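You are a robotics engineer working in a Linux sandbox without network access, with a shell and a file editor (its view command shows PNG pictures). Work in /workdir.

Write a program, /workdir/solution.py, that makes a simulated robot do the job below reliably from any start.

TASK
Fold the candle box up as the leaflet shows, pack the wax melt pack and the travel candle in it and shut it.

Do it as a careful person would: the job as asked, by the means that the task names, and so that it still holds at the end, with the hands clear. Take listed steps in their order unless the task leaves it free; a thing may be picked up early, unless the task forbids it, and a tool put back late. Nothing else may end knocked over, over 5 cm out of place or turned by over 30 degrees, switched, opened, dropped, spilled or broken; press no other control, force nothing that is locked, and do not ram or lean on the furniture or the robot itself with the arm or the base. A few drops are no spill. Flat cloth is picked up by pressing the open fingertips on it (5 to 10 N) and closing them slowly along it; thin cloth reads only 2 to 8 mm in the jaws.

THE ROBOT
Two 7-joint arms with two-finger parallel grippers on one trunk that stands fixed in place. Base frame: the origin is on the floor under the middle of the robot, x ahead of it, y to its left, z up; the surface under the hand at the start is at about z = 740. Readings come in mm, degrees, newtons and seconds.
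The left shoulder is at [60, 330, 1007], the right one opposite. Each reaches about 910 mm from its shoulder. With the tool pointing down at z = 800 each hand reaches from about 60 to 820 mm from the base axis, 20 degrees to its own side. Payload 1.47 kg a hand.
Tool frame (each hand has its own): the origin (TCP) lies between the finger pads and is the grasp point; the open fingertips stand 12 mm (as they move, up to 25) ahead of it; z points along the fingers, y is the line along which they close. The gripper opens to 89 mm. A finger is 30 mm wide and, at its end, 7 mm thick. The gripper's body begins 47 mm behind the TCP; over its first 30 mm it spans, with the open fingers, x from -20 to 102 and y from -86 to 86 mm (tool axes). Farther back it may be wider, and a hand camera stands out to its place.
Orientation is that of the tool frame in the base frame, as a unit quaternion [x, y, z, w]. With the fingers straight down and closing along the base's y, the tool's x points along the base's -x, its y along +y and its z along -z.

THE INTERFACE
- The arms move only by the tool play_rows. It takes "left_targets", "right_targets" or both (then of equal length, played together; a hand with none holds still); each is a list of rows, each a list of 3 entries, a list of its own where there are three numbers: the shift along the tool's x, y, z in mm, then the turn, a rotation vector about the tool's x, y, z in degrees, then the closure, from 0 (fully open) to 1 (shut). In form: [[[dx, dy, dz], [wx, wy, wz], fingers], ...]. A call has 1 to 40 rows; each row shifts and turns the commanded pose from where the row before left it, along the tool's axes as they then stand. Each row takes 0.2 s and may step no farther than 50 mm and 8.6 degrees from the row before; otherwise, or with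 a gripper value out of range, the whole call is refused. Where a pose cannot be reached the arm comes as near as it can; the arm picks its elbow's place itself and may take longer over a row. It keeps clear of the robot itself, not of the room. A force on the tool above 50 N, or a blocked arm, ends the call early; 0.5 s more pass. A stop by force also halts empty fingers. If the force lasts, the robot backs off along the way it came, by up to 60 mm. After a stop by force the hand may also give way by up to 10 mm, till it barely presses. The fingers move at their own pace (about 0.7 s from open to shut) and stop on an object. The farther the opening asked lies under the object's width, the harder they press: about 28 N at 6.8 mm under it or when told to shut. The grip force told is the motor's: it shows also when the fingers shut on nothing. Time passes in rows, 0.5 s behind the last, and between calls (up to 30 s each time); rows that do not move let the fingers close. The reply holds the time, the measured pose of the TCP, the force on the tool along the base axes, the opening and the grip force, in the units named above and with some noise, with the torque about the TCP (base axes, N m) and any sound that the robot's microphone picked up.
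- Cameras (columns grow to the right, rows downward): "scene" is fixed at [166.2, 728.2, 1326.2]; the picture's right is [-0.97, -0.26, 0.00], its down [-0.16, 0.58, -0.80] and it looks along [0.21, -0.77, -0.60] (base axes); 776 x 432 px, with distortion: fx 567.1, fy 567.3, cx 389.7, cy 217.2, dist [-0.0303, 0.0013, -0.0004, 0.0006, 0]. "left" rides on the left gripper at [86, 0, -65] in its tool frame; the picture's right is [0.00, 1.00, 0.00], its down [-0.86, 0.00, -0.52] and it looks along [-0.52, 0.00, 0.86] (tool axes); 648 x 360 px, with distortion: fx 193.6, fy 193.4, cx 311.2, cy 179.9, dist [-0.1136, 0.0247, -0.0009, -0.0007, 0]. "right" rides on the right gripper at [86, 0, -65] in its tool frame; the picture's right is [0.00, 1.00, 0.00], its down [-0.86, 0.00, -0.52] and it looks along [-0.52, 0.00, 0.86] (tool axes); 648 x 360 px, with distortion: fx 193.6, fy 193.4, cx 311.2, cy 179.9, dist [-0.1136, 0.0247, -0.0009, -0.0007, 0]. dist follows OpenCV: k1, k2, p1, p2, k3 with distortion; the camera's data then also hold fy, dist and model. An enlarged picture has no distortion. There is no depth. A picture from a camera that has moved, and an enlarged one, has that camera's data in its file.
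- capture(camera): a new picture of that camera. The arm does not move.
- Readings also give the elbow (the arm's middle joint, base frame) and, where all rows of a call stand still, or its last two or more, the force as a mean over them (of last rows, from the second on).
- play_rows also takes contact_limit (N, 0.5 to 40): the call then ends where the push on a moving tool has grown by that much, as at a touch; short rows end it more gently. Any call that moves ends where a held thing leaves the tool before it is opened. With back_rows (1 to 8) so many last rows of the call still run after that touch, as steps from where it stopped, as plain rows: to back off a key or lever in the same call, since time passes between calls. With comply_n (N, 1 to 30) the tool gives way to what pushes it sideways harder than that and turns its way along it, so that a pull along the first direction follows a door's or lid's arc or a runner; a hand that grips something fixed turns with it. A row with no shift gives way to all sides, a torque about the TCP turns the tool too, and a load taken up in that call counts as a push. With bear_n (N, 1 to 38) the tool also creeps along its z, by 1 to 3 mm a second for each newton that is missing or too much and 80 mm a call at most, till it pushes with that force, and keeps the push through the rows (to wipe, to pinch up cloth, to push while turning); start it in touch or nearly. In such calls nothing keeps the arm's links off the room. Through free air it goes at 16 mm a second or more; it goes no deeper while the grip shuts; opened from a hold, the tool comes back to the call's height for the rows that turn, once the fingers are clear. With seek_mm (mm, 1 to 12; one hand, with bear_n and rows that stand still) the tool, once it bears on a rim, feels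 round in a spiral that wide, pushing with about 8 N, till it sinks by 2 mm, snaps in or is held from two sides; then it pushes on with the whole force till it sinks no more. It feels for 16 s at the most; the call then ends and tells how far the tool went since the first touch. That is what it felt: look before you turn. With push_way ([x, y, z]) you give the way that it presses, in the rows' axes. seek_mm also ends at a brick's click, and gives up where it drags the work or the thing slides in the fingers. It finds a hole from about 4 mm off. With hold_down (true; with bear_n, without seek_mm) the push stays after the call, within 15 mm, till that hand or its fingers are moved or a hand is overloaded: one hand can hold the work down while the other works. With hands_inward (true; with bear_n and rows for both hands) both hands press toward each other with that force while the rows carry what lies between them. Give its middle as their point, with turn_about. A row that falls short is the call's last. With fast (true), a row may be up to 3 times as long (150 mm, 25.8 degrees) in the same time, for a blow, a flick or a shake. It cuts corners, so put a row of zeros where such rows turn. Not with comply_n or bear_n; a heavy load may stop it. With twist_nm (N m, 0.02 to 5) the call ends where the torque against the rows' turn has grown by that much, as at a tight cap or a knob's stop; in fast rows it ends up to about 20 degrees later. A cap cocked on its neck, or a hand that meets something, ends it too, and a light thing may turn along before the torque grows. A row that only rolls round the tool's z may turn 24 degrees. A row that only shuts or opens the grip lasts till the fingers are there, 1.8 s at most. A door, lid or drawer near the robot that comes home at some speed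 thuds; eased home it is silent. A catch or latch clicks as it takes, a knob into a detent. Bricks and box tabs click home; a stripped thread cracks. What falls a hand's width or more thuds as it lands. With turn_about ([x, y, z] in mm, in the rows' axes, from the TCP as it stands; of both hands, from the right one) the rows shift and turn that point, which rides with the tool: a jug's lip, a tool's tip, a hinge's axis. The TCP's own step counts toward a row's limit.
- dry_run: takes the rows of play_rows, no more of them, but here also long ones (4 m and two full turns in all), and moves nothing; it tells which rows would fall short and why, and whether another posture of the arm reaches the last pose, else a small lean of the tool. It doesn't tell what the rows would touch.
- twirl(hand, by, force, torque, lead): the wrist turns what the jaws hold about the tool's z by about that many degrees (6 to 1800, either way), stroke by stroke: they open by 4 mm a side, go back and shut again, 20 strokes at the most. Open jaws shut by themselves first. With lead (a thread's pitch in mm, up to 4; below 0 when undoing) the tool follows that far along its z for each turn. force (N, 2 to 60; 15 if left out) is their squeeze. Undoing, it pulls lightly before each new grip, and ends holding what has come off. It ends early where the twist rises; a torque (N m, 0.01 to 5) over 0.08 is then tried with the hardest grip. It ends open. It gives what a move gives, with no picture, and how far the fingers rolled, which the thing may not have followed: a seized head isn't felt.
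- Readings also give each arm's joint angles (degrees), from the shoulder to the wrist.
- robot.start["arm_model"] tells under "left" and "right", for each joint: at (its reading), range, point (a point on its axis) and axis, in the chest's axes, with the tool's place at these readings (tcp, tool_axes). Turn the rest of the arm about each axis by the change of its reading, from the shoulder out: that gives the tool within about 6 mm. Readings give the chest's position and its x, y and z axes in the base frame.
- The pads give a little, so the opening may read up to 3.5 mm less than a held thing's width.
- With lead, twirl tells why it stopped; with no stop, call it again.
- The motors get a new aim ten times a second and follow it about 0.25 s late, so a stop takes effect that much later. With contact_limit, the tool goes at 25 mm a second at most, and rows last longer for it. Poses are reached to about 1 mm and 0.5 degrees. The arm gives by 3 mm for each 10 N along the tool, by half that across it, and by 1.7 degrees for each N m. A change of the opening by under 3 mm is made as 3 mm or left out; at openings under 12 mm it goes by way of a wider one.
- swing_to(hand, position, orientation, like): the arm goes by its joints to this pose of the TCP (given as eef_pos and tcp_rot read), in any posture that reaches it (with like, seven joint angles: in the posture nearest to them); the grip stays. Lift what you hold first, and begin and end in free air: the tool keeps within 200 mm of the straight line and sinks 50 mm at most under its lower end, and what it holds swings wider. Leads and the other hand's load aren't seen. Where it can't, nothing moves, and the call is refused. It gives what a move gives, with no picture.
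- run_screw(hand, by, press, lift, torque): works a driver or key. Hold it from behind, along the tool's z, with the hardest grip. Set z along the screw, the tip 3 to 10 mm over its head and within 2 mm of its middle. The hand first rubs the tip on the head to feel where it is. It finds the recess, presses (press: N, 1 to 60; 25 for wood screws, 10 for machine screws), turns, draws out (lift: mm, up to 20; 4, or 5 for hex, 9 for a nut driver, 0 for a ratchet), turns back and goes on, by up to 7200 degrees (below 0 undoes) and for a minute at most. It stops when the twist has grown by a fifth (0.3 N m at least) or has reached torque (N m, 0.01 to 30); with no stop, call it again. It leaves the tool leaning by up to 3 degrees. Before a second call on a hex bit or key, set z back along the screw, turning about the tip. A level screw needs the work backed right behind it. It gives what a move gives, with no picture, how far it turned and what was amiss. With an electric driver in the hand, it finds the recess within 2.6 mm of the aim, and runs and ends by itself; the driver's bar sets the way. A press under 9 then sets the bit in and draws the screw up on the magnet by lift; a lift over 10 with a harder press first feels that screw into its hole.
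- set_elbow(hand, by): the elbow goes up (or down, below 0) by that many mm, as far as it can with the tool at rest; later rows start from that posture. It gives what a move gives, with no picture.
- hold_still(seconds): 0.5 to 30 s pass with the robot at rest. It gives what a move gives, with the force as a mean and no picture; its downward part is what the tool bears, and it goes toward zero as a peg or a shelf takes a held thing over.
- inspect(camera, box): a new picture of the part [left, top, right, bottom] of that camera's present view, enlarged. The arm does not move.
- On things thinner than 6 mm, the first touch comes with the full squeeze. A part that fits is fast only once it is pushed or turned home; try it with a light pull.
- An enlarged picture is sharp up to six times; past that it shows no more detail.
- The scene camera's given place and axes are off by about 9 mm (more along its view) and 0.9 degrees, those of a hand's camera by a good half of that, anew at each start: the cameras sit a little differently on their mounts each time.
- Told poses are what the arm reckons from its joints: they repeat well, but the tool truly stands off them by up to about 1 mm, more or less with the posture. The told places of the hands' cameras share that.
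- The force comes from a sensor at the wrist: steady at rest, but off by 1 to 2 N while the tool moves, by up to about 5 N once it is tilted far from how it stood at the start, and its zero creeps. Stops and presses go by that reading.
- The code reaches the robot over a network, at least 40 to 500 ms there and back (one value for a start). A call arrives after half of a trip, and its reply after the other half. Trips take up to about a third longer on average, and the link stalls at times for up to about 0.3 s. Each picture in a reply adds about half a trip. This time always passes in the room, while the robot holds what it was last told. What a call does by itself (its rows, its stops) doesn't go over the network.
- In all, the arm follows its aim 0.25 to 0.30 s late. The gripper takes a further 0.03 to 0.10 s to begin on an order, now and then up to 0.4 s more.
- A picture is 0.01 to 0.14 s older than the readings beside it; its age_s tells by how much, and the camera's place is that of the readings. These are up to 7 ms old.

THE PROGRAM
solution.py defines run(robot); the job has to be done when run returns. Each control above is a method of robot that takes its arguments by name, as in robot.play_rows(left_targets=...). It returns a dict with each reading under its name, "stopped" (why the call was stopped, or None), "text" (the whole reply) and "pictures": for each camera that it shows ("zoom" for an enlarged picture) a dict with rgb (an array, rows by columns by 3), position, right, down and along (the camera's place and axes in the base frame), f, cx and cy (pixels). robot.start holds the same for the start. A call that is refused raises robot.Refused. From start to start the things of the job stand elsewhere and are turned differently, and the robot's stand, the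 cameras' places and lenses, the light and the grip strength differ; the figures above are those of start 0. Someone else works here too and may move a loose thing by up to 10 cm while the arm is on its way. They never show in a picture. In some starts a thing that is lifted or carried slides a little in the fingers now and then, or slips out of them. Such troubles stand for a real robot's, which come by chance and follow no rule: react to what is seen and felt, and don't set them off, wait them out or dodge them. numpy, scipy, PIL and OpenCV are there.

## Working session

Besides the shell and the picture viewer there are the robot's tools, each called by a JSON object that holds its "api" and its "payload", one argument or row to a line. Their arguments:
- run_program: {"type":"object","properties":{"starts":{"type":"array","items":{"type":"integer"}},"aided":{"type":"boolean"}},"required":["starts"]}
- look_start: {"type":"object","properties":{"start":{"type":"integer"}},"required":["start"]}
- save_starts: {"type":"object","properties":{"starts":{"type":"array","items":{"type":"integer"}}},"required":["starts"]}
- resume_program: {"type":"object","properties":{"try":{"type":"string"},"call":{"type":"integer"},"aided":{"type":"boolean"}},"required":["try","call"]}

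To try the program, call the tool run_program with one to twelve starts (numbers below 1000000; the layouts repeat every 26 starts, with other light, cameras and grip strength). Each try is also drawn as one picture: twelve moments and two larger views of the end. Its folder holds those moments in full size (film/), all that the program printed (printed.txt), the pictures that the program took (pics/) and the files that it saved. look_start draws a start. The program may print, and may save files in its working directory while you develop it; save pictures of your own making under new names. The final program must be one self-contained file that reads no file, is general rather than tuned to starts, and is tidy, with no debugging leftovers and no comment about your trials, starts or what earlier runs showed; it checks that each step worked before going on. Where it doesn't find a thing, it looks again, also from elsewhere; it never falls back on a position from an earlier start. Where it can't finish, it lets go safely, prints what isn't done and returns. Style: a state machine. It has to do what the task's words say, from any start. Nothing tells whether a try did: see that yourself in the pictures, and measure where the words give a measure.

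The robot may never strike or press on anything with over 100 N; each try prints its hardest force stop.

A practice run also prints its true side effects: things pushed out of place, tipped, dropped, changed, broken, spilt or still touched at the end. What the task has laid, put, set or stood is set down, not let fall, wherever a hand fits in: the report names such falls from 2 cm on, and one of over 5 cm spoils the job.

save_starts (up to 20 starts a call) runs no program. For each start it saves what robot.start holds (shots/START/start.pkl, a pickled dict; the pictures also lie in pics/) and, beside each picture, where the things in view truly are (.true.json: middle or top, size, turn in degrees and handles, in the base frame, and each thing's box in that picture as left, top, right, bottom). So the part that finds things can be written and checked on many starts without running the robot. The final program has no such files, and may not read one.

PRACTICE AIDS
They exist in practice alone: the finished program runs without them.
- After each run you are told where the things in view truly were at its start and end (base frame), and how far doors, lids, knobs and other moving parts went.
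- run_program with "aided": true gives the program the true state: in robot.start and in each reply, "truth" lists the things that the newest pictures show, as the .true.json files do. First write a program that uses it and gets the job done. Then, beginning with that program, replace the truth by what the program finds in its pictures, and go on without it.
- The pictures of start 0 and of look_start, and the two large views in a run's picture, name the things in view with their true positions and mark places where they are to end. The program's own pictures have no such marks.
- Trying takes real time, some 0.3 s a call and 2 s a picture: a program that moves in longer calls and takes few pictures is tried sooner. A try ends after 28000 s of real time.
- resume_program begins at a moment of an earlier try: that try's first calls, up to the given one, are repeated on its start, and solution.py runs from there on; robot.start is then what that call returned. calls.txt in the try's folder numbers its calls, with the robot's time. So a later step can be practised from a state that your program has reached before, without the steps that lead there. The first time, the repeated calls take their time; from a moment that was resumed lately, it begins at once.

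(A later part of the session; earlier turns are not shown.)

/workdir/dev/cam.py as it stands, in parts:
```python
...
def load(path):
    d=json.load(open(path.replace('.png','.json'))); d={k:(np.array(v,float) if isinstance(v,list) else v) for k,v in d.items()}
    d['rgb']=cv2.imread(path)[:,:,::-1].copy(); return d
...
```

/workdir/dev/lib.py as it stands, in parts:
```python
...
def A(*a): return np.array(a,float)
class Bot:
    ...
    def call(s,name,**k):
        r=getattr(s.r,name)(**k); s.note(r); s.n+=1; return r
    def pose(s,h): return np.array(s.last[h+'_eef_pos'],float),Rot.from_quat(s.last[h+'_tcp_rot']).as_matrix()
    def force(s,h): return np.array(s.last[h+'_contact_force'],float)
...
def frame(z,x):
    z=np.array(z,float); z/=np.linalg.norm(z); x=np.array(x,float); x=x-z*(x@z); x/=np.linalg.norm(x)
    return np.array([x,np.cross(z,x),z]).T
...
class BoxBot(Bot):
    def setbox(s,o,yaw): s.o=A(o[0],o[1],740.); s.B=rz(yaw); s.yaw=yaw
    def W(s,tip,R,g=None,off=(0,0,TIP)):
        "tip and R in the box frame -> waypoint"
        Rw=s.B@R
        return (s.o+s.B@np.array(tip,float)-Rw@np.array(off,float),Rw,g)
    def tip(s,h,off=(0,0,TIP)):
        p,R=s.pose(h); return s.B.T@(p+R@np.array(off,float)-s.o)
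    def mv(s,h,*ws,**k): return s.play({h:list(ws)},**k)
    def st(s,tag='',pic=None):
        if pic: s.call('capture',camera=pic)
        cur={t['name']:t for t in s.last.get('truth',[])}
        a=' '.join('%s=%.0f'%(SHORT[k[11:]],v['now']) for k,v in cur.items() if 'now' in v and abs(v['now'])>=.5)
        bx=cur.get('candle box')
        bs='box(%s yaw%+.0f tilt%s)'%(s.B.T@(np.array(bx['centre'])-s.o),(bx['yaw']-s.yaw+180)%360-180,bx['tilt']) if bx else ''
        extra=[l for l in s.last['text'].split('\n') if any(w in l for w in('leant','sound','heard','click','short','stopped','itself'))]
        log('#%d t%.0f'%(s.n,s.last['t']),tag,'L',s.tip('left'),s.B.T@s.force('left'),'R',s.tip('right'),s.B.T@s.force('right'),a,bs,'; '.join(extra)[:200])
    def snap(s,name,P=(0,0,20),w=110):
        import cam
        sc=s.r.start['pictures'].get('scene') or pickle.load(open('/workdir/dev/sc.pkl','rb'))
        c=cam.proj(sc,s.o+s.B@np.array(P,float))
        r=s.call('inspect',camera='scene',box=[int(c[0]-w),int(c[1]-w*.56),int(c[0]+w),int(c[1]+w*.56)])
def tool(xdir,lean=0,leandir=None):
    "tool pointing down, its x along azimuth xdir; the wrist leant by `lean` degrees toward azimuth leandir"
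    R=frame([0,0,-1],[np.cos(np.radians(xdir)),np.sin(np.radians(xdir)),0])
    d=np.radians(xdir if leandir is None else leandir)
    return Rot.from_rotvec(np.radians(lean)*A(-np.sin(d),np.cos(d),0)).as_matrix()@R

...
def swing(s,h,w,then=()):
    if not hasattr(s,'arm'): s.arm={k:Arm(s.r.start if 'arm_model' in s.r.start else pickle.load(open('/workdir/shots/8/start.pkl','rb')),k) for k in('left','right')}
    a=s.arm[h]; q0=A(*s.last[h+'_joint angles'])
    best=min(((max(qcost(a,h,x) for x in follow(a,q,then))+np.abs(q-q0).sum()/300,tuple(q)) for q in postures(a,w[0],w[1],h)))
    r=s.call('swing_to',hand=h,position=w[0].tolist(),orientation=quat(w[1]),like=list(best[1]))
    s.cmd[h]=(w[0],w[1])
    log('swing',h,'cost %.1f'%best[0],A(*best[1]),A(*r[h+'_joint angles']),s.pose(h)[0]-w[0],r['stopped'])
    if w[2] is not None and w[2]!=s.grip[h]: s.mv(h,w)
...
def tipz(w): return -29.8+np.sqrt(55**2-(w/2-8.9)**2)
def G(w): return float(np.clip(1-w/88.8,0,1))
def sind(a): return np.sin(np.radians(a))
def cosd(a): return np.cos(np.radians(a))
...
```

```bash
cd /workdir; cat dev/lib.py; echo ------; cat solution.py; echo -----; cat dev/cam.py; cat dev/last.sh
```

```text
import numpy as np, cv2, pickle, time
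from scipy.spatial.transform import Rotation as Rot
np.set_printoptions(precision=1,suppress=True,linewidth=200)
def rz(d): return Rot.from_euler('z',d,degrees=True).as_matrix()
def rx(d): return Rot.from_euler('x',d,degrees=True).as_matrix()
def ry(d): return Rot.from_euler('y',d,degrees=True).as_matrix()
DOWN=np.diag([-1.,1.,-1.])
def A(*a): return np.array(a,float)
class Bot:
    def __init__(s,robot):
        s.r=robot; s.last=dict(robot.start); s.truth={}; s.note(robot.start)
        s.cmd={h:s.pose(h) for h in('left','right')}
        s.grip={h:float(np.clip(1-s.last[h+'_grip_width']/88.8,0,1)) for h in('left','right')}
        s.n=0
    def note(s,r):
        s.last.update(r)
        for t in r.get('truth',[]) or []: s.truth[t['name']]=t
    def call(s,name,**k):
        r=getattr(s.r,name)(**k); s.note(r); s.n+=1; return r
    def pose(s,h): return np.array(s.last[h+'_eef_pos'],float),Rot.from_quat(s.last[h+'_tcp_rot']).as_matrix()
    def force(s,h): return np.array(s.last[h+'_contact_force'],float)
    def rows(s,h,way,step,ang):
        pass
    def play(s,ways,step=30.,ang=8.,**k):
        """ways: {hand:[(p,R,g),...]} equal lengths"""
        cur={h:(s.cmd[h][0].copy(),s.cmd[h][1].copy(),s.grip[h]) for h in ways}
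        seq={h:[] for h in ways}
        for i in range(len(next(iter(ways.values())))):
            n=1
            for h in ways:
                p,R,g=ways[h][i]
                n=max(n,int(np.ceil(np.linalg.norm(p-cur[h][0])/step-1e-6)),int(np.ceil(np.degrees(Rot.from_matrix(cur[h][1].T@R).magnitude())/ang-1e-6)))
            for h in ways:
                p,R,g=ways[h][i]; p0,R0,g0=cur[h]
                if g is None: g=g0
                w=Rot.from_matrix(R0.T@R).as_rotvec()
                for j in range(1,n+1): seq[h].append((p0+(p-p0)*j/n,R0@Rot.from_rotvec(w*j/n).as_matrix(),g))
                cur[h]=(np.array(p,float),R,g)
        N=len(next(iter(seq.values())))
        for a in range(0,N,40):
            args={}
            for h in ways:
                p0,R0=s.cmd[h]; rows=[]
                for p,R,g in seq[h][a:a+40]:
                    rows.append([(R0.T@(p-p0)).tolist(),Rot.from_matrix(R0.T@R).as_rotvec(degrees=True).tolist(),float(g)]); p0,R0=p,R
                args[h+'_targets']=rows; s.cmd[h]=(p0,R0); s.grip[h]=g
            r=s.call('play_rows',**args,**k)
            bad='out of reach' in r['text'] or 'short by' in r['text']
            if r['stopped'] or bad or 'bear_n' in k or 'comply_n' in k:
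                for h in ways: s.cmd[h]=s.pose(h)
                if r['stopped'] or bad: break
        return r
    def go(s,h,p,R=None,g=None,**k):
        return s.play({h:[(np.array(p,float),s.cmd[h][1] if R is None else R,g)]},**k)
    def ang(s):
        return {k.replace('candle box ',''):v['now'] for k,v in s.truth.items() if 'now' in v}

class Arm:
    """Product-of-exponentials arm from robot.start['arm_model']."""
    def __init__(s,start,h):
        m=start['arm_model'][h]; c=np.array(start['chest position']); Rc=np.array(start['chest axes']).T
        s.at=np.array(m['at']); s.lo,s.hi=np.array(m['range']).T
        s.pt=np.array(m['point'])@Rc.T+c; ax=np.array(m['axis'])@Rc.T; s.ax=ax/np.linalg.norm(ax,axis=1)[:,None]
        s.p=Rc@np.array(m['tcp'])+c; s.R=Rot.from_matrix(Rc@np.array(m['tool_axes']).T).as_matrix()
        s.K=np.array([[[0,-a[2],a[1]],[a[2],0,-a[0]],[-a[1],a[0],0]] for a in s.ax]); s.K2=s.K@s.K
    def fk(s,q):
        R=np.eye(3); t=np.zeros(3); P=np.empty((7,3)); X=np.empty((7,3)); d=np.radians(q-s.at)
        Rs=np.eye(3)+np.sin(d)[:,None,None]*s.K+(1-np.cos(d))[:,None,None]*s.K2
        for i in range(7):
            P[i]=R@s.pt[i]+t; X[i]=R@s.ax[i]
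            t=t+R@(s.pt[i]-Rs[i]@s.pt[i]); R=R@Rs[i]
        return R@s.p+t,R@s.R,P,X
    def jac(s,q):
        p,R,P,X=s.fk(q)
        return p,R,np.vstack([np.cross(X,p-P).T/300.,X.T]),P,X
    def ik(s,p,R,q,n=30):
        q=np.array(q,float)
        for _ in range(n):
            p0,R0,J,P,X=s.jac(q)
            e=np.r_[(p-p0)/300.,Rot.from_matrix(R@R0.T).as_rotvec()]
            if np.abs(e).max()<1e-4: return q,True
            e*=min(1,0.3/np.linalg.norm(e))
            q=q+np.degrees(J.T@np.linalg.solve(J@J.T+1e-4*np.eye(6),e))
        return q,False
def quat(R): return Rot.from_matrix(R).as_quat().tolist()
def frame(z,x):
    z=np.array(z,float); z/=np.linalg.norm(z); x=np.array(x,float); x=x-z*(x@z); x/=np.linalg.norm(x)
    return np.array([x,np.cross(z,x),z]).T
LOG=open('log.txt','w') if 0 else None
import io,contextlib
_log=[]
def log(*a):
    s=' '.join(str(x) for x in a); _log.append(s); open('log.txt','w').write('\n'.join(_log)+'\n')
TIP=24.5
SHORT={'left side':'LS','right side':'RS','left front ear':'LFE','right front ear':'RFE','left back ear':'LBE','right back ear':'RBE','front wall':'FW','wall top':'WT','inner wall':'IW','back wall':'BW','lid':'LID','left lid wing':'LW','right lid wing':'RW','lid flap':'FL'}
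class BoxBot(Bot):
    def setbox(s,o,yaw): s.o=A(o[0],o[1],740.); s.B=rz(yaw); s.yaw=yaw
    def W(s,tip,R,g=None,off=(0,0,TIP)):
        "tip and R in the box frame -> waypoint"
        Rw=s.B@R
        return (s.o+s.B@np.array(tip,float)-Rw@np.array(off,float),Rw,g)
    def tip(s,h,off=(0,0,TIP)):
        p,R=s.pose(h); return s.B.T@(p+R@np.array(off,float)-s.o)
    def mv(s,h,*ws,**k): return s.play({h:list(ws)},**k)
    def st(s,tag='',pic=None):
        if pic: s.call('capture',camera=pic)
        cur={t['name']:t for t in s.last.get('truth',[])}
        a=' '.join('%s=%.0f'%(SHORT[k[11:]],v['now']) for k,v in cur.items() if 'now' in v and abs(v['now'])>=.5)
        bx=cur.get('candle box')
        bs='box(%s yaw%+.0f tilt%s)'%(s.B.T@(np.array(bx['centre'])-s.o),(bx['yaw']-s.yaw+180)%360-180,bx['tilt']) if bx else ''
        extra=[l for l in s.last['text'].split('\n') if any(w in l for w in('leant','sound','heard','click','short','stopped','itself'))]
        log('#%d t%.0f'%(s.n,s.last['t']),tag,'L',s.tip('left'),s.B.T@s.force('left'),'R',s.tip('right'),s.B.T@s.force('right'),a,bs,'; '.join(extra)[:200])
    def snap(s,name,P=(0,0,20),w=110):
        import cam
        sc=s.r.start['pictures'].get('scene') or pickle.load(open('/workdir/dev/sc.pkl','rb'))
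        c=cam.proj(sc,s.o+s.B@np.array(P,float))
        r=s.call('inspect',camera='scene',box=[int(c[0]-w),int(c[1]-w*.56),int(c[0]+w),int(c[1]+w*.56)])
def tool(xdir,lean=0,leandir=None):
    "tool pointing down, its x along azimuth xdir; the wrist leant by `lean` degrees toward azimuth leandir"
    R=frame([0,0,-1],[np.cos(np.radians(xdir)),np.sin(np.radians(xdir)),0])
    d=np.radians(xdir if leandir is None else leandir)
    return Rot.from_rotvec(np.radians(lean)*A(-np.sin(d),np.cos(d),0)).as_matrix()@R

WALL=-490.
def qcost(a,h,q):
    p,R,P,X=a.fk(q)
    m=np.minimum(q-a.lo,a.hi-q)
    c=(np.maximum(0,30-m)**2).sum()/100+1e3*(m.min()<3)
    c+=max(0,1270-P[3,2])**2/3000
    c+=max(0,25-abs(q[5]))**2/100
    if h=='right': c+=max(0,WALL+20-((P[3]-85*X[3])[1]-55))**2/50
    return c
def postures(a,p,R,h):
    "IK solutions round the elbow's circle"
    out=[]; sg=1 if h=='right' else -1
    az=np.degrees(np.arctan2(p[1]-a.pt[0,1],p[0]-a.pt[0,0]))*sg
    for d in (-60,-30,0,30,60):
        for j7 in (-120,0,120):
          for j5 in (-60,0,60):
            q,ok=a.ik(p,R,A(az+d,10,-d,110,j5,60,j7))
            q=(q+180)%360-180
            if ok and (q>a.lo).all() and (q<a.hi).all() and not any(np.abs(q-o).max()<8 for o in out): out.append(q)
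    return out
def follow(a,q,ws):
    qs=[q]
    for p,R,*_ in ws:
        p0,R0,_,_=a.fk(q); w=Rot.from_matrix(R0.T@R).as_rotvec()
        n=int(max(np.linalg.norm(p-p0)/30,np.linalg.norm(w)/.14))+1
        for j in range(1,n+1):
            q,ok=a.ik(p0+(p-p0)*j/n,R0@Rot.from_rotvec(w*j/n).as_matrix(),q); qs.append(q)
    return qs
def swing(s,h,w,then=()):
    if not hasattr(s,'arm'): s.arm={k:Arm(s.r.start if 'arm_model' in s.r.start else pickle.load(open('/workdir/shots/8/start.pkl','rb')),k) for k in('left','right')}
    a=s.arm[h]; q0=A(*s.last[h+'_joint angles'])
    best=min(((max(qcost(a,h,x) for x in follow(a,q,then))+np.abs(q-q0).sum()/300,tuple(q)) for q in postures(a,w[0],w[1],h)))
    r=s.call('swing_to',hand=h,position=w[0].tolist(),orientation=quat(w[1]),like=list(best[1]))
    s.cmd[h]=(w[0],w[1])
    log('swing',h,'cost %.1f'%best[0],A(*best[1]),A(*r[h+'_joint angles']),s.pose(h)[0]-w[0],r['stopped'])
    if w[2] is not None and w[2]!=s.grip[h]: s.mv(h,w)
BoxBot.swing=swing
def tipz(w): return -29.8+np.sqrt(55**2-(w/2-8.9)**2)
def G(w): return float(np.clip(1-w/88.8,0,1))
def sind(a): return np.sin(np.radians(a))
def cosd(a): return np.cos(np.radians(a))
def moment(b,h,off,hx=69.,hz=1.3):
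    t=b.tip(h,off); F=b.B.T@b.force(h); return F[0]*(t[2]-hz)-F[2]*(t[0]-hx)
def bx(b): return b.B.T@(A(*b.truth['candle box']['centre'])-b.o)
------
import sys; sys.path.insert(0,'/workdir/dev')
from lib import *
def run(robot):
    b=BoxBot(robot); b.setbox([436,-4.3],169.6)
    R0=tool(-90); o=(0,0,12)
    b.swing('right',b.W([125,160,200],tool(180,20,0),1),[b.W([180,35,0],tool(180,35,0),1)])
    b.swing('left',b.W([0,-60,200],R0,0),[b.W([60,0,20],R0,1)])
    b.mv('left',b.W([0,0,10],R0,0,o)); b.mv('left',b.W([0,0,0],R0,0,o),contact_limit=3,step=1); b.st('touch')
    z=b.tip('left',o)[2]
    b.setbox([374,-4.3],180)
    b.mv('left',(*b.cmd['left'],0),(*b.cmd['left'],0),bear_n=8)
    b.mv('left',b.W([0,0,z],R0,0,o),bear_n=8,step=8,ang=2); b.st('dragged')
    b.mv('left',b.W([0,0,40],R0,0,o)); b.st('up','scene')
    t=b.truth['candle box']; b.setbox(t['centre'],t['yaw'])
    RL=tool(-90,20)
    b.mv('left',b.W([0,-35,30],RL,1),b.W([0,-35,14],RL,1))
    b.mv('left',b.W([0,-35,0],RL,1),contact_limit=3,step=1)
    b.mv('left',(*b.cmd['left'],1),bear_n=20,hold_down=True,push_way=(RL.T@A(0,0,-1)).tolist()); b.st('hold')
    off=(15,0,TIP)
    def W(th,out=0,s=9):
        al=np.interp(th,[0,50,100],[35,35,0]); phi=max(th,90-al)
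        C=A(69+39.5*cosd(th)+1.3*sind(th),35,1.3+39.5*sind(th)-1.3*cosd(th))
        return b.W(C-s*A(cosd(phi),0,sind(phi))+A(out,0,0),tool(180,al,0),1,off)
    w=W(0,15); b.mv('right',(w[0]+A(0,0,60),*w[1:]),w); b.st('ready')
    cur=0
    for mx,back in ((10,0),(20,0),(30,0),(45,5),(70,20),(90,40),(110,50),(130,70),(150,80)):
        for th in (mx-10,mx):
            b.mv('right',*[W(a) for a in np.linspace(cur,th,max(2,int(abs(th-cur)/5)+1))]); cur=th
            b.st('th%g M=%.0f'%(th,moment(b,'right',off)))
        b.mv('right',*[W(a) for a in np.linspace(cur,back,max(2,int(abs(back-cur)/5)+1))]); cur=back; b.st('  back%g'%back)
    b.call('hold_still',seconds=10); b.st('free')
    b.call('hold_still',seconds=30); b.st('free')
-----
import numpy as np, cv2, json, pickle
def load(path):
    d=json.load(open(path.replace('.png','.json'))); d={k:(np.array(v,float) if isinstance(v,list) else v) for k,v in d.items()}
    d['rgb']=cv2.imread(path)[:,:,::-1].copy(); return d
def proj(c,P):
    P=np.asarray(P,float); Q=(P-c['position'])@np.array([c['right'],c['down'],c['along']]).T
    z=np.maximum(Q[...,2],1e-3); x=Q[...,0]/z; y=Q[...,1]/z
    if 'dist' in c:
        k1,k2,p1,p2,k3=c['dist']; r=x*x+y*y; f=1+k1*r+k2*r*r+k3*r**3
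        x,y=x*f+2*p1*x*y+p2*(r+2*x*x),y*f+p1*(r+2*y*y)+2*p2*x*y
    return np.stack([c['f']*x+c['cx'],c.get('fy',c['f'])*y+c['cy']],-1)
def warp(c,P):
    uv=proj(c,P).astype(np.float32)
    return cv2.remap(c['rgb'],uv[...,0],uv[...,1],cv2.INTER_LINEAR)
d=$(ls -dt /workdir/runs/* | head -1); echo $d; cat $d/log.txt; tail -5 $d/printed.txt
```

View /workdir/start0/pics/000_scene.png

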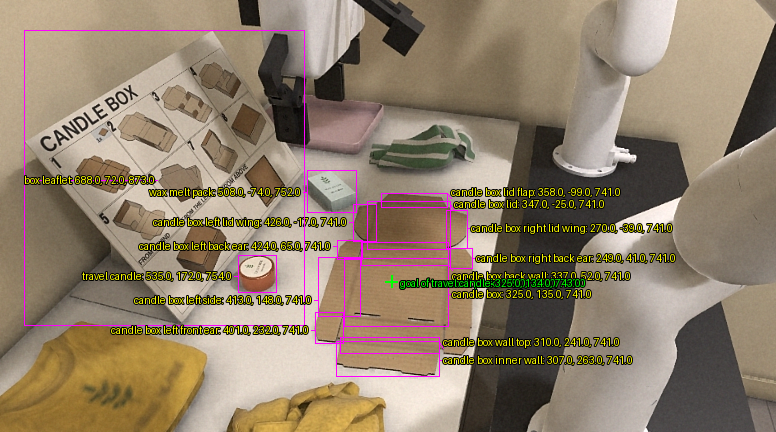

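```bash
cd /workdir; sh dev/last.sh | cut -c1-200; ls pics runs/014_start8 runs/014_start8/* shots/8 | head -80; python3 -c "
import json;d=json.load(open('shots/8/pics/000_scene.true.json'))
print(json.dumps(d)[:5000])"
```

```text
/workdir/runs/014_start8
swing right cost 4.3 [  9.9 -59.2  38.9 158.7  21.   60.3  38.6] [ 11.2 -58.6  37.9 158.9  19.7  59.7  39.8] [-0.  -0.2  0.5] None
swing left cost 1.1 [ 39.3   1.2  -3.8 116.    0.1  62.8 115. ] [ 33.1   1.2   2.3 116.1   0.   62.7 114.8] [ 0.2 -0.1 -0.3] None
#5 t18 touch L [ 0.   0.5 -9.5] [ 0.  -0.1  0.4] R [124.9 159.9 200.3] [-0.1  0.2  0.1]  box([ 0.1 -0.3  2. ] yaw+0 tilt0) stopped in row 10 (left hand): the force on the tool changed by as much as wa
#7 t22 dragged L [ -3.5   0.8 -10.4] [-2.3 -0.1  7.7] R [ 89.9 134.7 200.3] [-0.1  0.3  0.1]  box([-20.    0.7   1. ] yaw-2 tilt0) 
#9 t24 up L [ 4.2 -0.7 22.6] [ 0.3  0.1 -0.4] R [ 89.8 134.7 200.2] [-0.1  0.2  0. ]  box([-19.    0.7   1. ] yaw-2 tilt0) 
#12 t29 hold L [  3.5 -35.6   7.5] [ 4.5 -0.8 12.7] R [104.3 137.8 200.3] [-0.   0.2  0. ]  box([0. 0. 1.] yaw+0 tilt0) 
#13 t32 ready L [  3.4 -35.6   7.3] [ 6.2 -2.3 19.7] R [129.8  34.1 -15.7] [-0.6  0.3  0.1]  box([0. 0. 1.] yaw+0 tilt0) 
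#14 t34 th0 M=-8 L [  3.3 -35.5   7.3] [ 6.2 -2.3 20.4] R [115.2  34.4 -15.1] [0.1 0.2 0.2]  box([0. 0. 1.] yaw+0 tilt0) 
#15 t35 th10 M=52 L [  2.9 -35.4   7.2] [ 5.6 -2.1 19.8] R [115.1  34.8  -9. ] [ 1.5  0.9 -1.6] RS=6 box([-1. -0.  1.] yaw+1 tilt0) 
#16 t37   back0 L [  2.9 -35.4   7.3] [ 6.  -1.8 19.8] R [115.3  33.8 -15.5] [-0.3  0.3  0.1] RS=1 box([-1. -0.  1.] yaw+1 tilt0) 
#17 t38 th10 M=50 L [  2.5 -35.    7.3] [ 5.1 -1.4 18.8] R [114.6  34.3  -9.1] [ 1.7  0.7 -1.6] RS=6 box([-1. -0.  2.] yaw+1 tilt0) 
#18 t40 th20 M=115 L [  1.7 -34.8   7.4] [ 4.3 -1.6 18.9] R [113.8  34.8  -2.9] [ 1.8  0.9 -3.3] RS=12 box([-2.   0.9  2. ] yaw+1 tilt0) 
#19 t42   back0 L [  1.4 -34.7   7.3] [ 5.2 -2.1 21.1] R [115.3  34.1 -15.3] [-0.2  0.3  0.2] RS=1 box([-3.   0.9  1. ] yaw+1 tilt0) 
#20 t44 th20 M=104 L [  0.8 -34.7   7.2] [ 4.2 -1.6 20.2] R [113.7  35.   -2.6] [ 2.1  0.9 -2.9] RS=11 box([-3.   0.9  2. ] yaw+1 tilt0) 
#21 t45 th30 M=133 L [ -0.4 -34.5   7.7] [ 2.5 -1.1 19.9] R [111.3  35.5   3.1] [ 2.4  1.7 -3.6] FW=1 RS=16 LFE=1 box([-5.   0.8  3. ] yaw+2 tilt1) 
#22 t48   back0 L [ -0.5 -34.4   7.4] [ 2.2 -1.2 19.7] R [115.3  34.  -15. ] [0.1 0.2 0.4] FW=1 RS=4 LFE=1 box([-5.   0.8  1. ] yaw+2 tilt0) 
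#23 t50 th35 M=-9 L [ -0.5 -34.4   7.4] [ 1.7 -1.  18.9] R [108.8  34.4   7.4] [-0.2  0.3  0.2] FW=1 RS=4 LFE=1 box([-5.   0.8  1. ] yaw+2 tilt0) 
#24 t52 th45 M=-7 L [ -0.6 -34.4   7.4] [ 1.8 -1.  18.9] R [104.8  34.3  12.8] [-0.1  0.2  0.2] FW=1 RS=4 LFE=1 box([-5.   0.8  1. ] yaw+2 tilt0) 
#25 t55   back5 L [ -0.6 -34.4   7.4] [ 1.7 -0.8 18.8] R [115.2  34.7 -11.8] [-0.4  0.4  0.2] FW=1 RS=2 LFE=1 box([-5.   0.8  1. ] yaw+2 tilt0) 
#26 t58 th60 M=-11 L [ -0.6 -34.3   7.4] [ 2.1 -1.  19.2] R [98.2 34.4 20.2] [-0.4  0.2  0. ] FW=1 RS=3 LFE=1 box([-5.   0.8  1. ] yaw+2 tilt0) 
#27 t60 th70 M=6 L [ -0.6 -34.3   7.3] [ 2.6 -1.7 21.5] R [94.3 34.6 25.3] [ 0.1  0.3 -0.3] FW=1 RS=3 LFE=1 box([-5.   0.8  1. ] yaw+2 tilt0) 
#28 t63   back20 L [ -0.6 -34.3   7.3] [ 2.5 -1.6 21.2] R [113.5  34.6  -1.5] [-0.2  0.3  0.3] FW=1 RS=3 LFE=1 box([-5.   0.8  1. ] yaw+2 tilt0) 
#29 t66 th80 M=-3 L [ -0.7 -34.2   7.3] [ 2.3 -1.7 21.7] R [89.9 34.1 29.1] [-0.1  0.1  0. ] FW=1 RS=3 LFE=1 box([-5.   0.8  1. ] yaw+2 tilt0) 
#30 t68 th90 M=-9 L [ -0.7 -34.3   7.4] [ 0.1  0.6 17.8] R [84.7 34.4 30.9] [-0.3  0.1 -0.3] FW=1 RS=3 LFE=1 box([-5.   0.8  1. ] yaw+2 tilt0) 
#31 t71   back40 L [ -0.7 -34.3   7.3] [ 2.2 -0.3 21.2] R [106.8  34.6  10.8] [-0.4  0.1  0.2] FW=1 RS=3 LFE=1 box([-5.   0.8  1. ] yaw+2 tilt0) 
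#32 t75 th100 M=-3 L [ -0.7 -34.3   7.3] [ 2.4 -0.5 20.9] R [80.  34.2 33.3] [-0.1  0.1  0. ] FW=1 RS=3 LFE=1 box([-5.   0.8  1. ] yaw+2 tilt0) 
#33 t76 th110 M=-3 L [ -0.7 -34.3   7.4] [ 2.  -0.3 20.8] R [74.9 33.9 32. ] [-0.1 -0.1  0. ] FW=1 RS=3 LFE=1 box([-5.   0.8  1. ] yaw+2 tilt0) 
#34 t80   back50 L [ -0.8 -34.2   7.4] [ 1.5  0.1 20. ] R [101.9  35.2  16.6] [-0.6  0.1  0. ] FW=1 RS=3 LFE=1 box([-5.   0.8  1. ] yaw+2 tilt0) 
#35 t84 th120 M=1 L [ -0.8 -34.2   7.4] [ 2.  -0.  20.7] R [69.5 34.3 30.6] [-0.   0.1  0.1] FW=1 RS=3 LFE=1 box([-5.   0.8  1. ] yaw+2 tilt0) 
#36 t86 th130 M=2 L [ -0.8 -34.2   7.4] [ 1.9 -0.3 20.8] R [64.5 34.7 27.4] [-0.   0.1  0.1] FW=1 RS=3 LFE=1 box([-5.   0.8  1. ] yaw+2 tilt0) 
#37 t89   back70 L [ -0.9 -34.2   7.4] [ 2.8 -1.1 22.6] R [94.1 34.  26. ] [0.1 0.2 0.1] FW=1 RS=3 LFE=1 box([-5.   0.8  1. ] yaw+2 tilt0) 
#38 t93 th140 M=-7 L [ -0.9 -34.2   7.4] [ 0.4 -0.1 20.1] R [60.1 34.1 23.8] [-0.2 -0.  -0.1] FW=1 RS=3 LFE=1 box([-5.   0.8  1. ] yaw+2 tilt0) 
#39 t95 th150 M=1 L [ -0.9 -34.2   7.4] [ 0.4 -0.1 19.8] R [57.4 34.6 19.5] [-0.1 -0.   0.1] FW=1 RS=3 LFE=1 box([-5.   0.8  1. ] yaw+2 tilt0) 
#40 t99   back80 L [ -0.9 -34.2   7.4] [ 0.4 -0.2 19.5] R [89.6 34.9 29.2] [-0.2 -0.1  0.1] FW=1 RS=3 LFE=1 box([-5.   0.8  1. ] yaw+2 tilt0) 
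#41 t110 free L [ -0.9 -34.2   7.4] [ 0.3  0.1 19.8] R [89.5 34.7 29.2] [-0.3  0.1 -0.1] FW=1 RS=3 LFE=1 box([-5.   0.8  1. ] yaw+2 tilt0) 
#42 t141 free L [ -1.  -34.2   7.4] [ 0.4  0.  19.7] R [89.5 34.7 29.2] [-0.4  0.1  0.1] FW=1 RS=3 LFE=1 box([-5.   0.8  1. ] yaw+2 tilt0) 
runs/014_start8/calls.txt
runs/014_start8/film.png
runs/014_start8/log.txt
runs/014_start8/printed.txt
runs/014_start8/solution.py

pics:

runs/014_start8:
calls.txt
film
film.png
log.txt
pics
printed.txt
solution.py

runs/014_start8/film:
00_0s.png
01_13s.png
02_24s.png
03_24s.png
04_35s.png
05_48s.png
06_63s.png
07_75s.png
08_86s.png
09_93s.png
10_110s.png
11_141s.png

runs/014_start8/pics:
000_left.json
000_left.png
000_right.json
000_right.png
000_scene.json
000_scene.png
013_scene.json
013_scene.png

shots/8:
pics
start.pkl
{"time_s": 0.0, "things": [{"name": "candle box", "centre": [436.0, -4.0, 741.0], "size": [138.0, 128.0, 3.0], "yaw": 170.0, "tilt": 0, "foot_top_z": [740.0, 743.0], "box": [314, 211, 394, 291]}, {"name": "wax melt pack", "centre": [610.0, -216.0, 752.0], "size": [50.0, 92.0, 24.0], "yaw": 137.0, "tilt": 0, "foot_top_z": [740.0, 764.0], "box": [431, 130, 462, 162]}, {"name": "candle box inside", "top": [436.0, -6.0, 743.0], "size": [111.0, 91.0], "yaw": 170.0}, {"name": "travel candle", "centre": [617.0, 73.0, 754.0], "size": [54.0, 54.0, 28.0], "yaw": -82.0, "tilt": 0, "foot_top_z": [740.0, 768.0], "box": [294, 146, 323, 177]}, {"name": "candle box lid", "centre": [407.0, -164.0, 741.0], "moves": "turns", "axis": [-0.98, 0.18, 0.0], "pivot": [417.0, -106.0, 741.0], "now": -0.0, "shut_open": [90.0, 0.0], "box": [409, 222, 478, 297]}, {"name": "candle box lid flap", "centre": [393.0, -237.0, 741.0], "handles": [[392.0, -244.0, 741.0]], "moves": "turns", "axis": [-0.98, 0.18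, 0.0], "pivot": [396.0, -222.0, 741.0], "now": 0.0, "shut_open": [90.0, 0.0], "box": [475, 231, 494, 294]}, {"name": "candle box left lid wing", "centre": [484.0, -181.0, 741.0], "handles": [[491.0, -190.0, 741.0]], "moves": "turns", "axis": [-0.18, -0.98, 0.0], "pivot": [470.0, -176.0, 741.0], "now": 0.0, "shut_open": [90.0, 0.0], "box": [418, 209, 474, 228]}, {"name": "candle box right lid wing", "centre": [329.0, -152.0, 741.0], "handles": [[319.0, -159.0, 741.0]], "moves": "turns", "axis": [0.18, 0.98, 0.0], "pivot": [343.0, -152.0, 741.0], "now": 0.0, "shut_open": [90.0, 0.0], "box": [412, 291, 471, 313]}, {"name": "candle box back wall", "centre": [421.0, -87.0, 741.0], "moves": "turns", "axis": [-0.98, 0.18, 0.0], "pivot": [424.0, -67.0, 741.0], "now": -0.0, "shut_open": [90.0, 0.0], "box": [386, 218, 415, 292]}, {"name": "candle box left back ear", "centre": [508.0, -102.0, 741.0], "handles": [[497.0, -116.0, 741.0]], "moves": "turns", "axis": [-0.98, 0.18, 0.0], "pivot": [513.0, -80.0, 741.0], "now": 0.0, "shut_open": [90.0, 0.0], "box": [392, 200, 418, 219]}, {"name": "yellow t-shirt", "centre": [440.0, 286.0, 768.0], "corners": [[349.0, 364.0, 753.0], [424.0, 176.0, 751.0], [556.0, 238.0, 747.0], [444.0, 386.0, 778.0]], "top_z": 813.0, "own_corners": [[377.0, 304.0, 742.0], [406.0, 217.0, 742.0], [436.0, 190.0, 741.0], [396.0, 368.0, 741.0]], "lies_open": 0.2, "neck": [540.0, 265.0, 742.0], "box": [131, 198, 257, 314]}, {"name": "candle box right back ear", "centre": [334.0, -70.0, 741.0], "handles": [[335.0, -87.0, 741.0]], "moves": "turns", "axis": [-0.98, 0.18, 0.0], "pivot": [337.0, -48.0, 741.0], "now": 0.0, "shut_open": [90.0, 0.0], "box": [382, 292, 410, 312]}, {"name": "candle box inner wall", "centre": [459.0, 123.0, 741.0], "handles": [[461.0, 134.0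, 741.0]], "moves": "turns", "axis": [0.98, -0.18, 0.0], "pivot": [456.0, 104.0, 741.0], "now": 0.0, "shut_open": [90.0, 0.0], "box": [269, 211, 301, 280]}, {"name": "candle box wall top", "centre": [455.0, 101.0, 741.0], "moves": "turns", "axis": [0.98, -0.18, 0.0], "pivot": [455.0, 97.0, 741.0], "now": 0.0, "shut_open": [90.0, 0.0], "box": [290, 211, 305, 280]}, {"name": "candle box right front ear", "centre": [364.0, 95.0, 741.0], "handles": [[372.0, 112.0, 741.0]], "moves": "turns", "axis": [0.98, -0.18, 0.0], "pivot": [359.0, 72.0, 741.0], "now": -0.0, "shut_open": [90.0, 0.0], "box": [287, 282, 316, 304]}, {"name": "candle box front wall", "centre": [451.0, 78.0, 741.0], "moves": "turns", "axis": [0.98, -0.18, 0.0], "pivot": [448.0, 59.0, 741.0], "now": -0.0, "shut_open": [90.0, 0.0], "box": [292, 209, 325, 284]}]}
```

```bash
cd /workdir; cat >> dev/lib.py <<'EOF'

UP=A(0,0,1)
def hinge_pose(b,H,d,lam,u,v,w,cam,n=UP,g=None):
    """Jaws across a hinge at H (box frame), flat panel along d; lean lam from n toward d; tips u from the hinge, mid-plane v off it."""
    d=A(*d); eu=sind(lam)*d+cosd(lam)*n; ev=cosd(lam)*d-sind(lam)*n
    R=frame(-eu,cam)
    return b.W(A(*H)+u*eu+v*ev,R,G(w) if g is None else g,(0,0,tipz(max(w,2.6))))
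def torque(b,h,P):
    "moment about the box-frame point P, N mm, box axes"
    p,_=b.pose(h); F=b.force(h); T=A(*b.last[h+'_ft_torque'])*1000
    return b.B.T@(T+np.cross(p-(b.o+b.B@A(*P)),F))
def truebox(b):
    b.call('capture',camera='scene'); t=b.truth['candle box']; b.setbox(t['centre'],t['yaw'])
def drag(b,h,o,yaw,R0,at=(0,0),f=8):
    off=(0,0,12)
    b.mv(h,b.W([*at,14],R0,0,off)); b.mv(h,b.W([*at,0],R0,0,off),contact_limit=3,step=2)
    z=b.tip(h,off)[2]; b.cmd[h]=b.pose(h); still=(*b.cmd[h],0)
    b.setbox(o,yaw); end=b.W([*at,z],R0,0,off)
    b.mv(h,*[still]*6,end,end,end,bear_n=f,step=8,ang=2); b.st('dragged')
    b.mv(h,b.W([*at,60],R0,0,off))
EOF
cat > solution.py <<'EOF'
import sys; sys.path.insert(0,'/workdir/dev')
from lib import *
def run(robot):
    b=BoxBot(robot); b.setbox([436,-4.3],169.6)
    R0=tool(-90)
    H=(69,0,1.3); d=(1,0,0); cam=(0,1,0)
    P=lambda lam,u,v,w,**k: hinge_pose(b,H,d,lam,u,v,w,cam,**k)
    b.swing('right',b.W([60,160,200],tool(90),G(28)),[P(45,10,0,28),P(-45,10,0,28)])
    b.swing('left',b.W([0,-60,200],R0,0),[b.W([60,0,20],R0,1)])
    drag(b,'left',[374,-4.3],180,R0)
    b.mv('left',b.W([0,-200,200],R0,0)); b.st('up','scene'); truebox(b)
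    h='right'
    # upper fingertip 15 from the hinge, 1.5 over the card
    def S(x,z,w,lam=45,g=None):
        dx,dz=x,z-1.3
        return P(lam,dx*sind(lam)+dz*cosd(lam),dx*cosd(lam)-dz*sind(lam)+w/2,w,g=g)
    b.mv(h,S(45,60,28),S(45,4.5,28)); b.st('out')
    b.mv(h,S(15,4.5,28),step=10); b.st('in'); b.snap('a',(69,0,10),70)
    for w,z in((20,6),(12,9),(2.6,12)):
        b.mv(h,S(14,z,w,g=1 if w<3 else None),S(14,z,w,g=1 if w<3 else None)); b.st('w%g %.1f'%(w,b.last[h+'_grip_width']))
    b.snap('a',(69,0,10),70)
    u=16
    def rot(a0,a1,u=u):
        b.mv(h,*[P(90-a,u,0,2.6,g=1) for a in np.linspace(a0,a1,int(abs(a1-a0)/5)+1)]); b.st('rot%g M=%s'%(a1,torque(b,h,H)))
    def free(a):
        b.mv(h,P(90-a,u,0,40),P(90-a,u,0,40),P(90-a,u,0,40)); b.st(' open')
        b.call('hold_still',seconds=5); b.st(' 5s')
        b.mv(h,*[P(90-a,u,0,2.6,g=1)]*4); b.st(' shut M=%s'%torque(b,h,H))
    rot(45,45); rot(45,60); rot(60,75); rot(75,90); rot(90,80); rot(80,70); free(70)
    rot(70,90); rot(90,105); rot(105,85); free(85)
    rot(85,120); rot(120,95); free(95)
    b.mv(h,P(-5,u,0,40),P(-5,u,0,40),P(-5,u,0,40)); b.call('hold_still',seconds=30); b.st('30s');b.call('hold_still',seconds=30); b.st('60s')
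EOF
```

```text
(no output)
```

{"api": "run_program", "payload": {
  "starts": [8],
  "aided": true
}}

```text
start 8: the program ran to its end; ended at 144 s after 40 calls; force stops 0; side effects: none; picture: runs/015_start8/film.png
truly, at the start (base frame, mm): candle box middle [436.0, -4.0, 741.0], turned 170.0 degrees; wax melt pack middle [610.0, -216.0, 752.0], turned 137.0 degrees; candle box inside top [436.0, -6.0, 743.0], turned 170.0 degrees; travel candle middle [617.0, 73.0, 754.0], turned -82.0 degrees; candle box lid middle [407.0, -164.0, 741.0], turned to -0.0 degrees (shut 90.0, open 0.0); candle box lid flap middle [393.0, -237.0, 741.0], turned to 0.0 degrees (shut 90.0, open 0.0); candle box left lid wing middle [484.0, -181.0, 741.0], turned to 0.0 degrees (shut 90.0, open 0.0); candle box right lid wing middle [329.0, -152.0, 741.0], turned to 0.0 degrees (shut 90.0, open 0.0); candle box back wall middle [421.0, -87.0, 741.0], turned to -0.0 degrees (shut 90.0, open 0.0); candle box left back ear middle [508.0, -102.0, 741.0], turned to 0.0 degrees (shut 90.0, open 0.0); yellow t-shirt middle [440.0, 286.0, 768.0], its own corners (two of the hem, then the upper outer ends) [[377.0, 304.0, 742.0], [406.0, 217.0, 742.0], [436.0, 190.0, 741.0], [396.0, 368.0, 741.0]], the middle of its top edge [540.0, 265.0, 742.0], 20% lying open; candle box right back ear middle [334.0, -70.0, 741.0], turned to 0.0 degrees (shut 90.0, open 0.0); candle box inner wall middle [459.0, 123.0, 741.0], turned to 0.0 degrees (shut 90.0, open 0.0); candle box wall top middle [455.0, 101.0, 741.0], turned to 0.0 degrees (shut 90.0, open 0.0); candle box right front ear middle [364.0, 95.0, 741.0], turned to -0.0 degrees (shut 90.0, open 0.0); candle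 box front wall middle [451.0, 78.0, 741.0], turned to -0.0 degrees (shut 90.0, open 0.0)
truly, at the end (base frame, mm): candle box middle [426.0, -10.0, 742.0], turned 177.0 degrees; wax melt pack middle [610.0, -216.0, 752.0], turned 137.0 degrees; candle box inside top [426.0, -12.0, 743.0], turned 177.0 degrees; travel candle middle [617.0, 73.0, 754.0], turned -82.0 degrees; candle box right side middle [338.0, -6.0, 746.0], turned to 14.1 degrees (shut 90.0, open 0.0); candle box right back ear middle [334.0, -88.0, 746.0], turned to 0.0 degrees (shut 90.0, open 0.0); candle box right front ear middle [343.0, 79.0, 746.0], turned to -0.0 degrees (shut 90.0, open 0.0); candle box back wall middle [422.0, -94.0, 742.0], turned to -0.0 degrees (shut 90.0, open 0.0); candle box front wall middle [431.0, 73.0, 742.0], turned to 0.1 degrees (shut 90.0, open 0.0); candle box wall top middle [432.0, 96.0, 742.0], turned to -0.0 degrees (shut 90.0, open 0.0); candle box right lid wing middle [339.0, -171.0, 742.0], turned to 0.0 degrees (shut 90.0, open 0.0); candle box inner wall middle [433.0, 119.0, 742.0], turned to -0.0 degrees (shut 90.0, open 0.0); candle box lid middle [418.0, -172.0, 742.0], turned to 0.1 degrees (shut 90.0, open 0.0); candle box left side middle [515.0, -15.0, 742.0], turned to 0.9 degrees (shut 90.0, open 0.0); yellow t-shirt middle [440.0, 286.0, 768.0], its own corners (two of the hem, then the upper outer ends) [[377.0, 304.0, 742.0], [406.0, 217.0, 742.0], [436.0, 190.0, 741.0], [396.0, 368.0, 741.0]], the middle of its top edge [540.0, 265.0, 742.0], 20% lying open; candle box left back ear middle [510.0, -98.0, 742.0], turned to 0.0 degrees (shut 90.0, open 0.0)
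truly, parts that move: candle box lid turns from 90 (shut) to 0 (open) degrees: -0 at the start, -0 to 0.1 on the way, 0.1 at the end; candle box lid flap turns from 90 (shut) to 0 (open) degrees: 0 at the start, 0 to 0 on the way, -0 at the end; candle box left lid wing turns from 90 (shut) to 0 (open) degrees: 0 at the start, 0 to 0 on the way, 0 at the end; candle box right lid wing turns from 90 (shut) to 0 (open) degrees: 0 at the start, 0 to 0 on the way, 0 at the end; candle box back wall turns from 90 (shut) to 0 (open) degrees: -0 at the start, -0.2 to -0 on the way, -0 at the end; candle box left back ear turns from 90 (shut) to 0 (open) degrees: 0 at the start, 0 to 0 on the way, 0 at the end; candle box right back ear turns from 90 (shut) to 0 (open) degrees: 0 at the start, 0 to 0 on the way, 0 at the end; candle box inner wall turns from 90 (shut) to 0 (open) degrees: 0 at the start, 0 to 0 on the way, -0 at the end
```

```bash
cd /workdir; sh dev/last.sh | sed 's/ L \[[^]]*\] \[[^]]*\]//' | cut -c1-190
```

```text
/workdir/runs/015_start8
swing right cost 11.1 [-14.9 -34.3  40.4 140.8  23.1  68.3 111.7] [-14.1 -33.9  39.9 140.8  22.6  68.  112.3] [-0.   0.1 -0.1] None
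swing left cost 1.1 [ 39.3   1.2  -3.8 116.    0.1  62.8 115. ] [ 34.2   1.3   1.3 115.8  -0.2  63.  115.1] [-0.  -0.1  0.4] None
#6 t23 dragged R [ 25.8 146.4 200.1] [-0.1  0.1  0.1]  box([-19.    1.7   1. ] yaw-1 tilt0) 
#9 t28 up R [ 25.7 146.4 200. ] [0.  0.  0.1]  box([-18.    1.7   2. ] yaw-1 tilt0) 
#11 t32 out R [124.1   0.1  -5.6] [-0.1  0.2  0.3]  box([0. 0. 2.] yaw+0 tilt0) 
#12 t34 in R [93.9  0.8 -5.6] [-0.1  0.2  0.2]  box([0. 0. 2.] yaw+0 tilt0) 
#14 t36 w20 19.9 R [89.6  0.6 -0.9] [-0.1  0.4 -0.2]  box([-1. -0.  2.] yaw+0 tilt0) 
#15 t37 w12 13.6 R [87.1  0.8  4.8] [-0.2  0.3  0. ] RS=6 box([-6.  -0.1  4. ] yaw+0 tilt1) 
#16 t39 w2.6 6.6 R [83.7  0.1 11.5] [-0.   0.2  2.5] RS=28 LS=1 box([-8.  -0.1  1. ] yaw+0 tilt0) 
#18 t41 rot45 M=[-41.2 109.8  58.7] R [79.9  0.1 13.3] [ 0.2 -0.4  2.3] RS=31 LS=1 box([-11.   -1.2   2. ] yaw+0 tilt0) 
#19 t42 rot60 M=[-41.9 120.   70.2] R [79.8  0.4 13.4] [ 0.  -0.7  2.8] RS=31 LS=1 box([-11.   -1.2   1. ] yaw+0 tilt0) right hand out of reach, approached as far as the arm can: row 2 (row 
#20 t44 rot75 M=[-28.8 123.2  57.4] R [79.8  0.5 13.4] [ 0.1 -0.8  2.8] RS=31 LS=1 box([-11.   -1.2   1. ] yaw+0 tilt0) right hand out of reach, approached as far as the arm can: row 1 (row 
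#21 t45 rot90 M=[-44.3 110.   83. ] R [79.8  0.5 13.5] [ 0.  -0.6  2.8] RS=31 LS=1 box([-11.   -1.2   1. ] yaw+0 tilt0) right hand out of reach, approached as far as the arm can: row 1 (row 
#22 t46 rot80 M=[-44.3 107.1  83. ] R [79.8  0.5 13.5] [ 0.  -0.6  2.9] RS=31 LS=1 box([-11.   -1.2   1. ] yaw+0 tilt0) right hand out of reach, approached as far as the arm can: row 1 (row 
#23 t47 rot70 M=[-21.3 104.7  60.2] R [79.8  0.5 13.5] [ 0.  -0.7  3. ] RS=31 LS=1 box([-11.   -1.2   1. ] yaw+0 tilt0) right hand out of reach, approached as far as the arm can: row 1 (row 
#24 t48  open R [79.7  0.6 12.2] [-0.1 -0.   0.1] RS=15 LS=1 box([-15.   -0.3   2. ] yaw+0 tilt0) right hand out of reach, approached as far as the arm can: row 1 (row 1: the arm would meet 
#25 t54  5s R [79.8  0.3 12.4] [-0.3  0.1  0. ] RS=15 LS=1 box([-15.   -0.3   2. ] yaw+0 tilt0) 
#26 t56  shut M=[-128.    28.8   26.7] R [79.4  0.4 13.2] [-1.3  0.6  2.2] RS=22 LS=1 box([-19.    1.7   2. ] yaw+0 tilt0) right hand out of reach, approached as far as the arm can: row 1 (r
#27 t57 rot90 M=[-128.2   40.3   26.8] R [79.5  0.4 13.2] [-1.2  0.6  2.6] RS=22 LS=1 box([-19.    1.7   2. ] yaw+0 tilt0) right hand out of reach, approached as far as the arm can: row 1 (r
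#28 t58 rot105 M=[-108.3   53.5   16.8] R [79.5  0.4 13.1] [-1.2  0.6  2.5] RS=22 LS=1 box([-19.    1.7   1. ] yaw+0 tilt0) right hand out of reach, approached as far as the arm can: row 1 (
#29 t60 rot85 M=[-118.2   43.3   26.8] R [79.5  0.4 13.1] [-1.3  0.6  2.4] RS=22 LS=1 box([-19.    1.7   1. ] yaw+0 tilt0) right hand out of reach, approached as far as the arm can: row 1 (r
#30 t62  open R [79.9  0.2 13. ] [-0.4  0.2  0.2] RS=16 LS=1 box([-20.    1.7   2. ] yaw+0 tilt0) right hand out of reach, approached as far as the arm can: row 1 (row 1: the arm would meet 
#31 t67  5s R [79.8  0.3 13. ] [-0.3  0.1  0.1] RS=16 LS=1 box([-20.    1.7   2. ] yaw+0 tilt0) 
#32 t69  shut M=[-108.4  -22.    -1.6] R [79.8  0.4 13.1] [-0.4  0.3  0.3] RS=17 LS=1 box([-23.    2.6   2. ] yaw+0 tilt1) right hand out of reach, approached as far as the arm can: row 1 (r
#33 t70 rot120 M=[-101.4  -18.9   31.1] R [79.7  0.3 13.2] [-0.3  0.4  0.3] RS=17 LS=1 box([-23.    2.6   2. ] yaw+0 tilt1) right hand out of reach, approached as far as the arm can: row 1 (
#34 t72 rot95 M=[-79.   10.1   8.4] R [79.7  0.3 13.2] [-0.1  0.3  0.2] RS=17 LS=1 box([-23.    2.6   2. ] yaw+0 tilt0) right hand out of reach, approached as far as the arm can: row 1 (row 
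#35 t73  open R [79.7  0.3 13.2] [-0.2  0.3  0.2] RS=15 LS=1 box([-23.    2.6   2. ] yaw+0 tilt0) right hand out of reach, approached as far as the arm can: row 1 (row 1: the arm would meet 
#36 t79  5s R [79.6  0.3 13.2] [-0.3  0.3  0.2] RS=15 LS=1 box([-23.    2.6   2. ] yaw+0 tilt0) 
#37 t80  shut M=[-60.6 -62.6  31.1] R [79.6  0.4 13.2] [-0.3  0.4  0.1] RS=14 LS=1 box([-34.1   3.4   2. ] yaw-2 tilt0) right hand out of reach, approached as far as the arm can: row 1 (row 
#39 t113 30s R [79.6  0.3 13.2] [-0.3  0.2  0. ] RS=14 LS=1 box([-34.1   3.4   2. ] yaw-2 tilt0) 
#40 t144 60s R [79.6  0.3 13.2] [-0.4  0.3  0. ] RS=14 LS=1 box([-34.1   3.4   2. ] yaw-2 tilt0) 
```

```bash
cd /workdir; grep -a "^#19\|^#24" runs/015_start8/log.txt | cut -c150-500; sed -n 1,45p runs/015_start8/calls.txt | cut -c1-200; ls runs/015_start8/pics
```

```text
yaw+0 tilt0) right hand out of reach, approached as far as the arm can: row 2 (row 2: the arm would meet the robot's body; short by 3.0 mm and 5.0 degrees)
d out of reach, approached as far as the arm can: row 1 (row 1: the arm would meet the robot's body; short by 4.0 mm and 6.0 degrees)
1 6.2 s swing_to
2 7.8 s play_rows
3 14.4 s swing_to
4 16.8 s play_rows
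5 19.3 s play_rows
6 23.4 s play_rows
7 24.9 s play_rows
8 27.7 s play_rows
9 28.1 s capture
10 28.8 s capture
11 31.9 s play_rows
12 33.6 s play_rows
13 34.0 s inspect
14 35.5 s play_rows
15 37.0 s play_rows
16 38.9 s play_rows
17 39.3 s inspect
18 41.0 s play_rows
19 42.5 s play_rows
20 43.7 s play_rows
21 44.9 s play_rows
22 46.1 s play_rows
23 47.3 s play_rows
24 48.5 s play_rows
25 54.4 s hold_still
26 56.2 s play_rows
27 57.3 s play_rows
28 58.5 s play_rows
29 59.7 s play_rows
30 61.5 s play_rows
31 67.4 s hold_still
32 69.2 s play_rows
33 70.3 s play_rows
34 71.5 s play_rows
35 73.3 s play_rows
36 79.2 s hold_still
37 80.4 s play_rows
38 82.2 s play_rows
39 113.1 s hold_still
40 144.1 s hold_still
000_left.json
000_left.png
000_right.json
000_right.png
000_scene.json
000_scene.png
012_scene.json
012_scene.png
013_scene.json
013_scene.png
016_zoom.json
016_zoom.png
021_zoom.json
021_zoom.png
```

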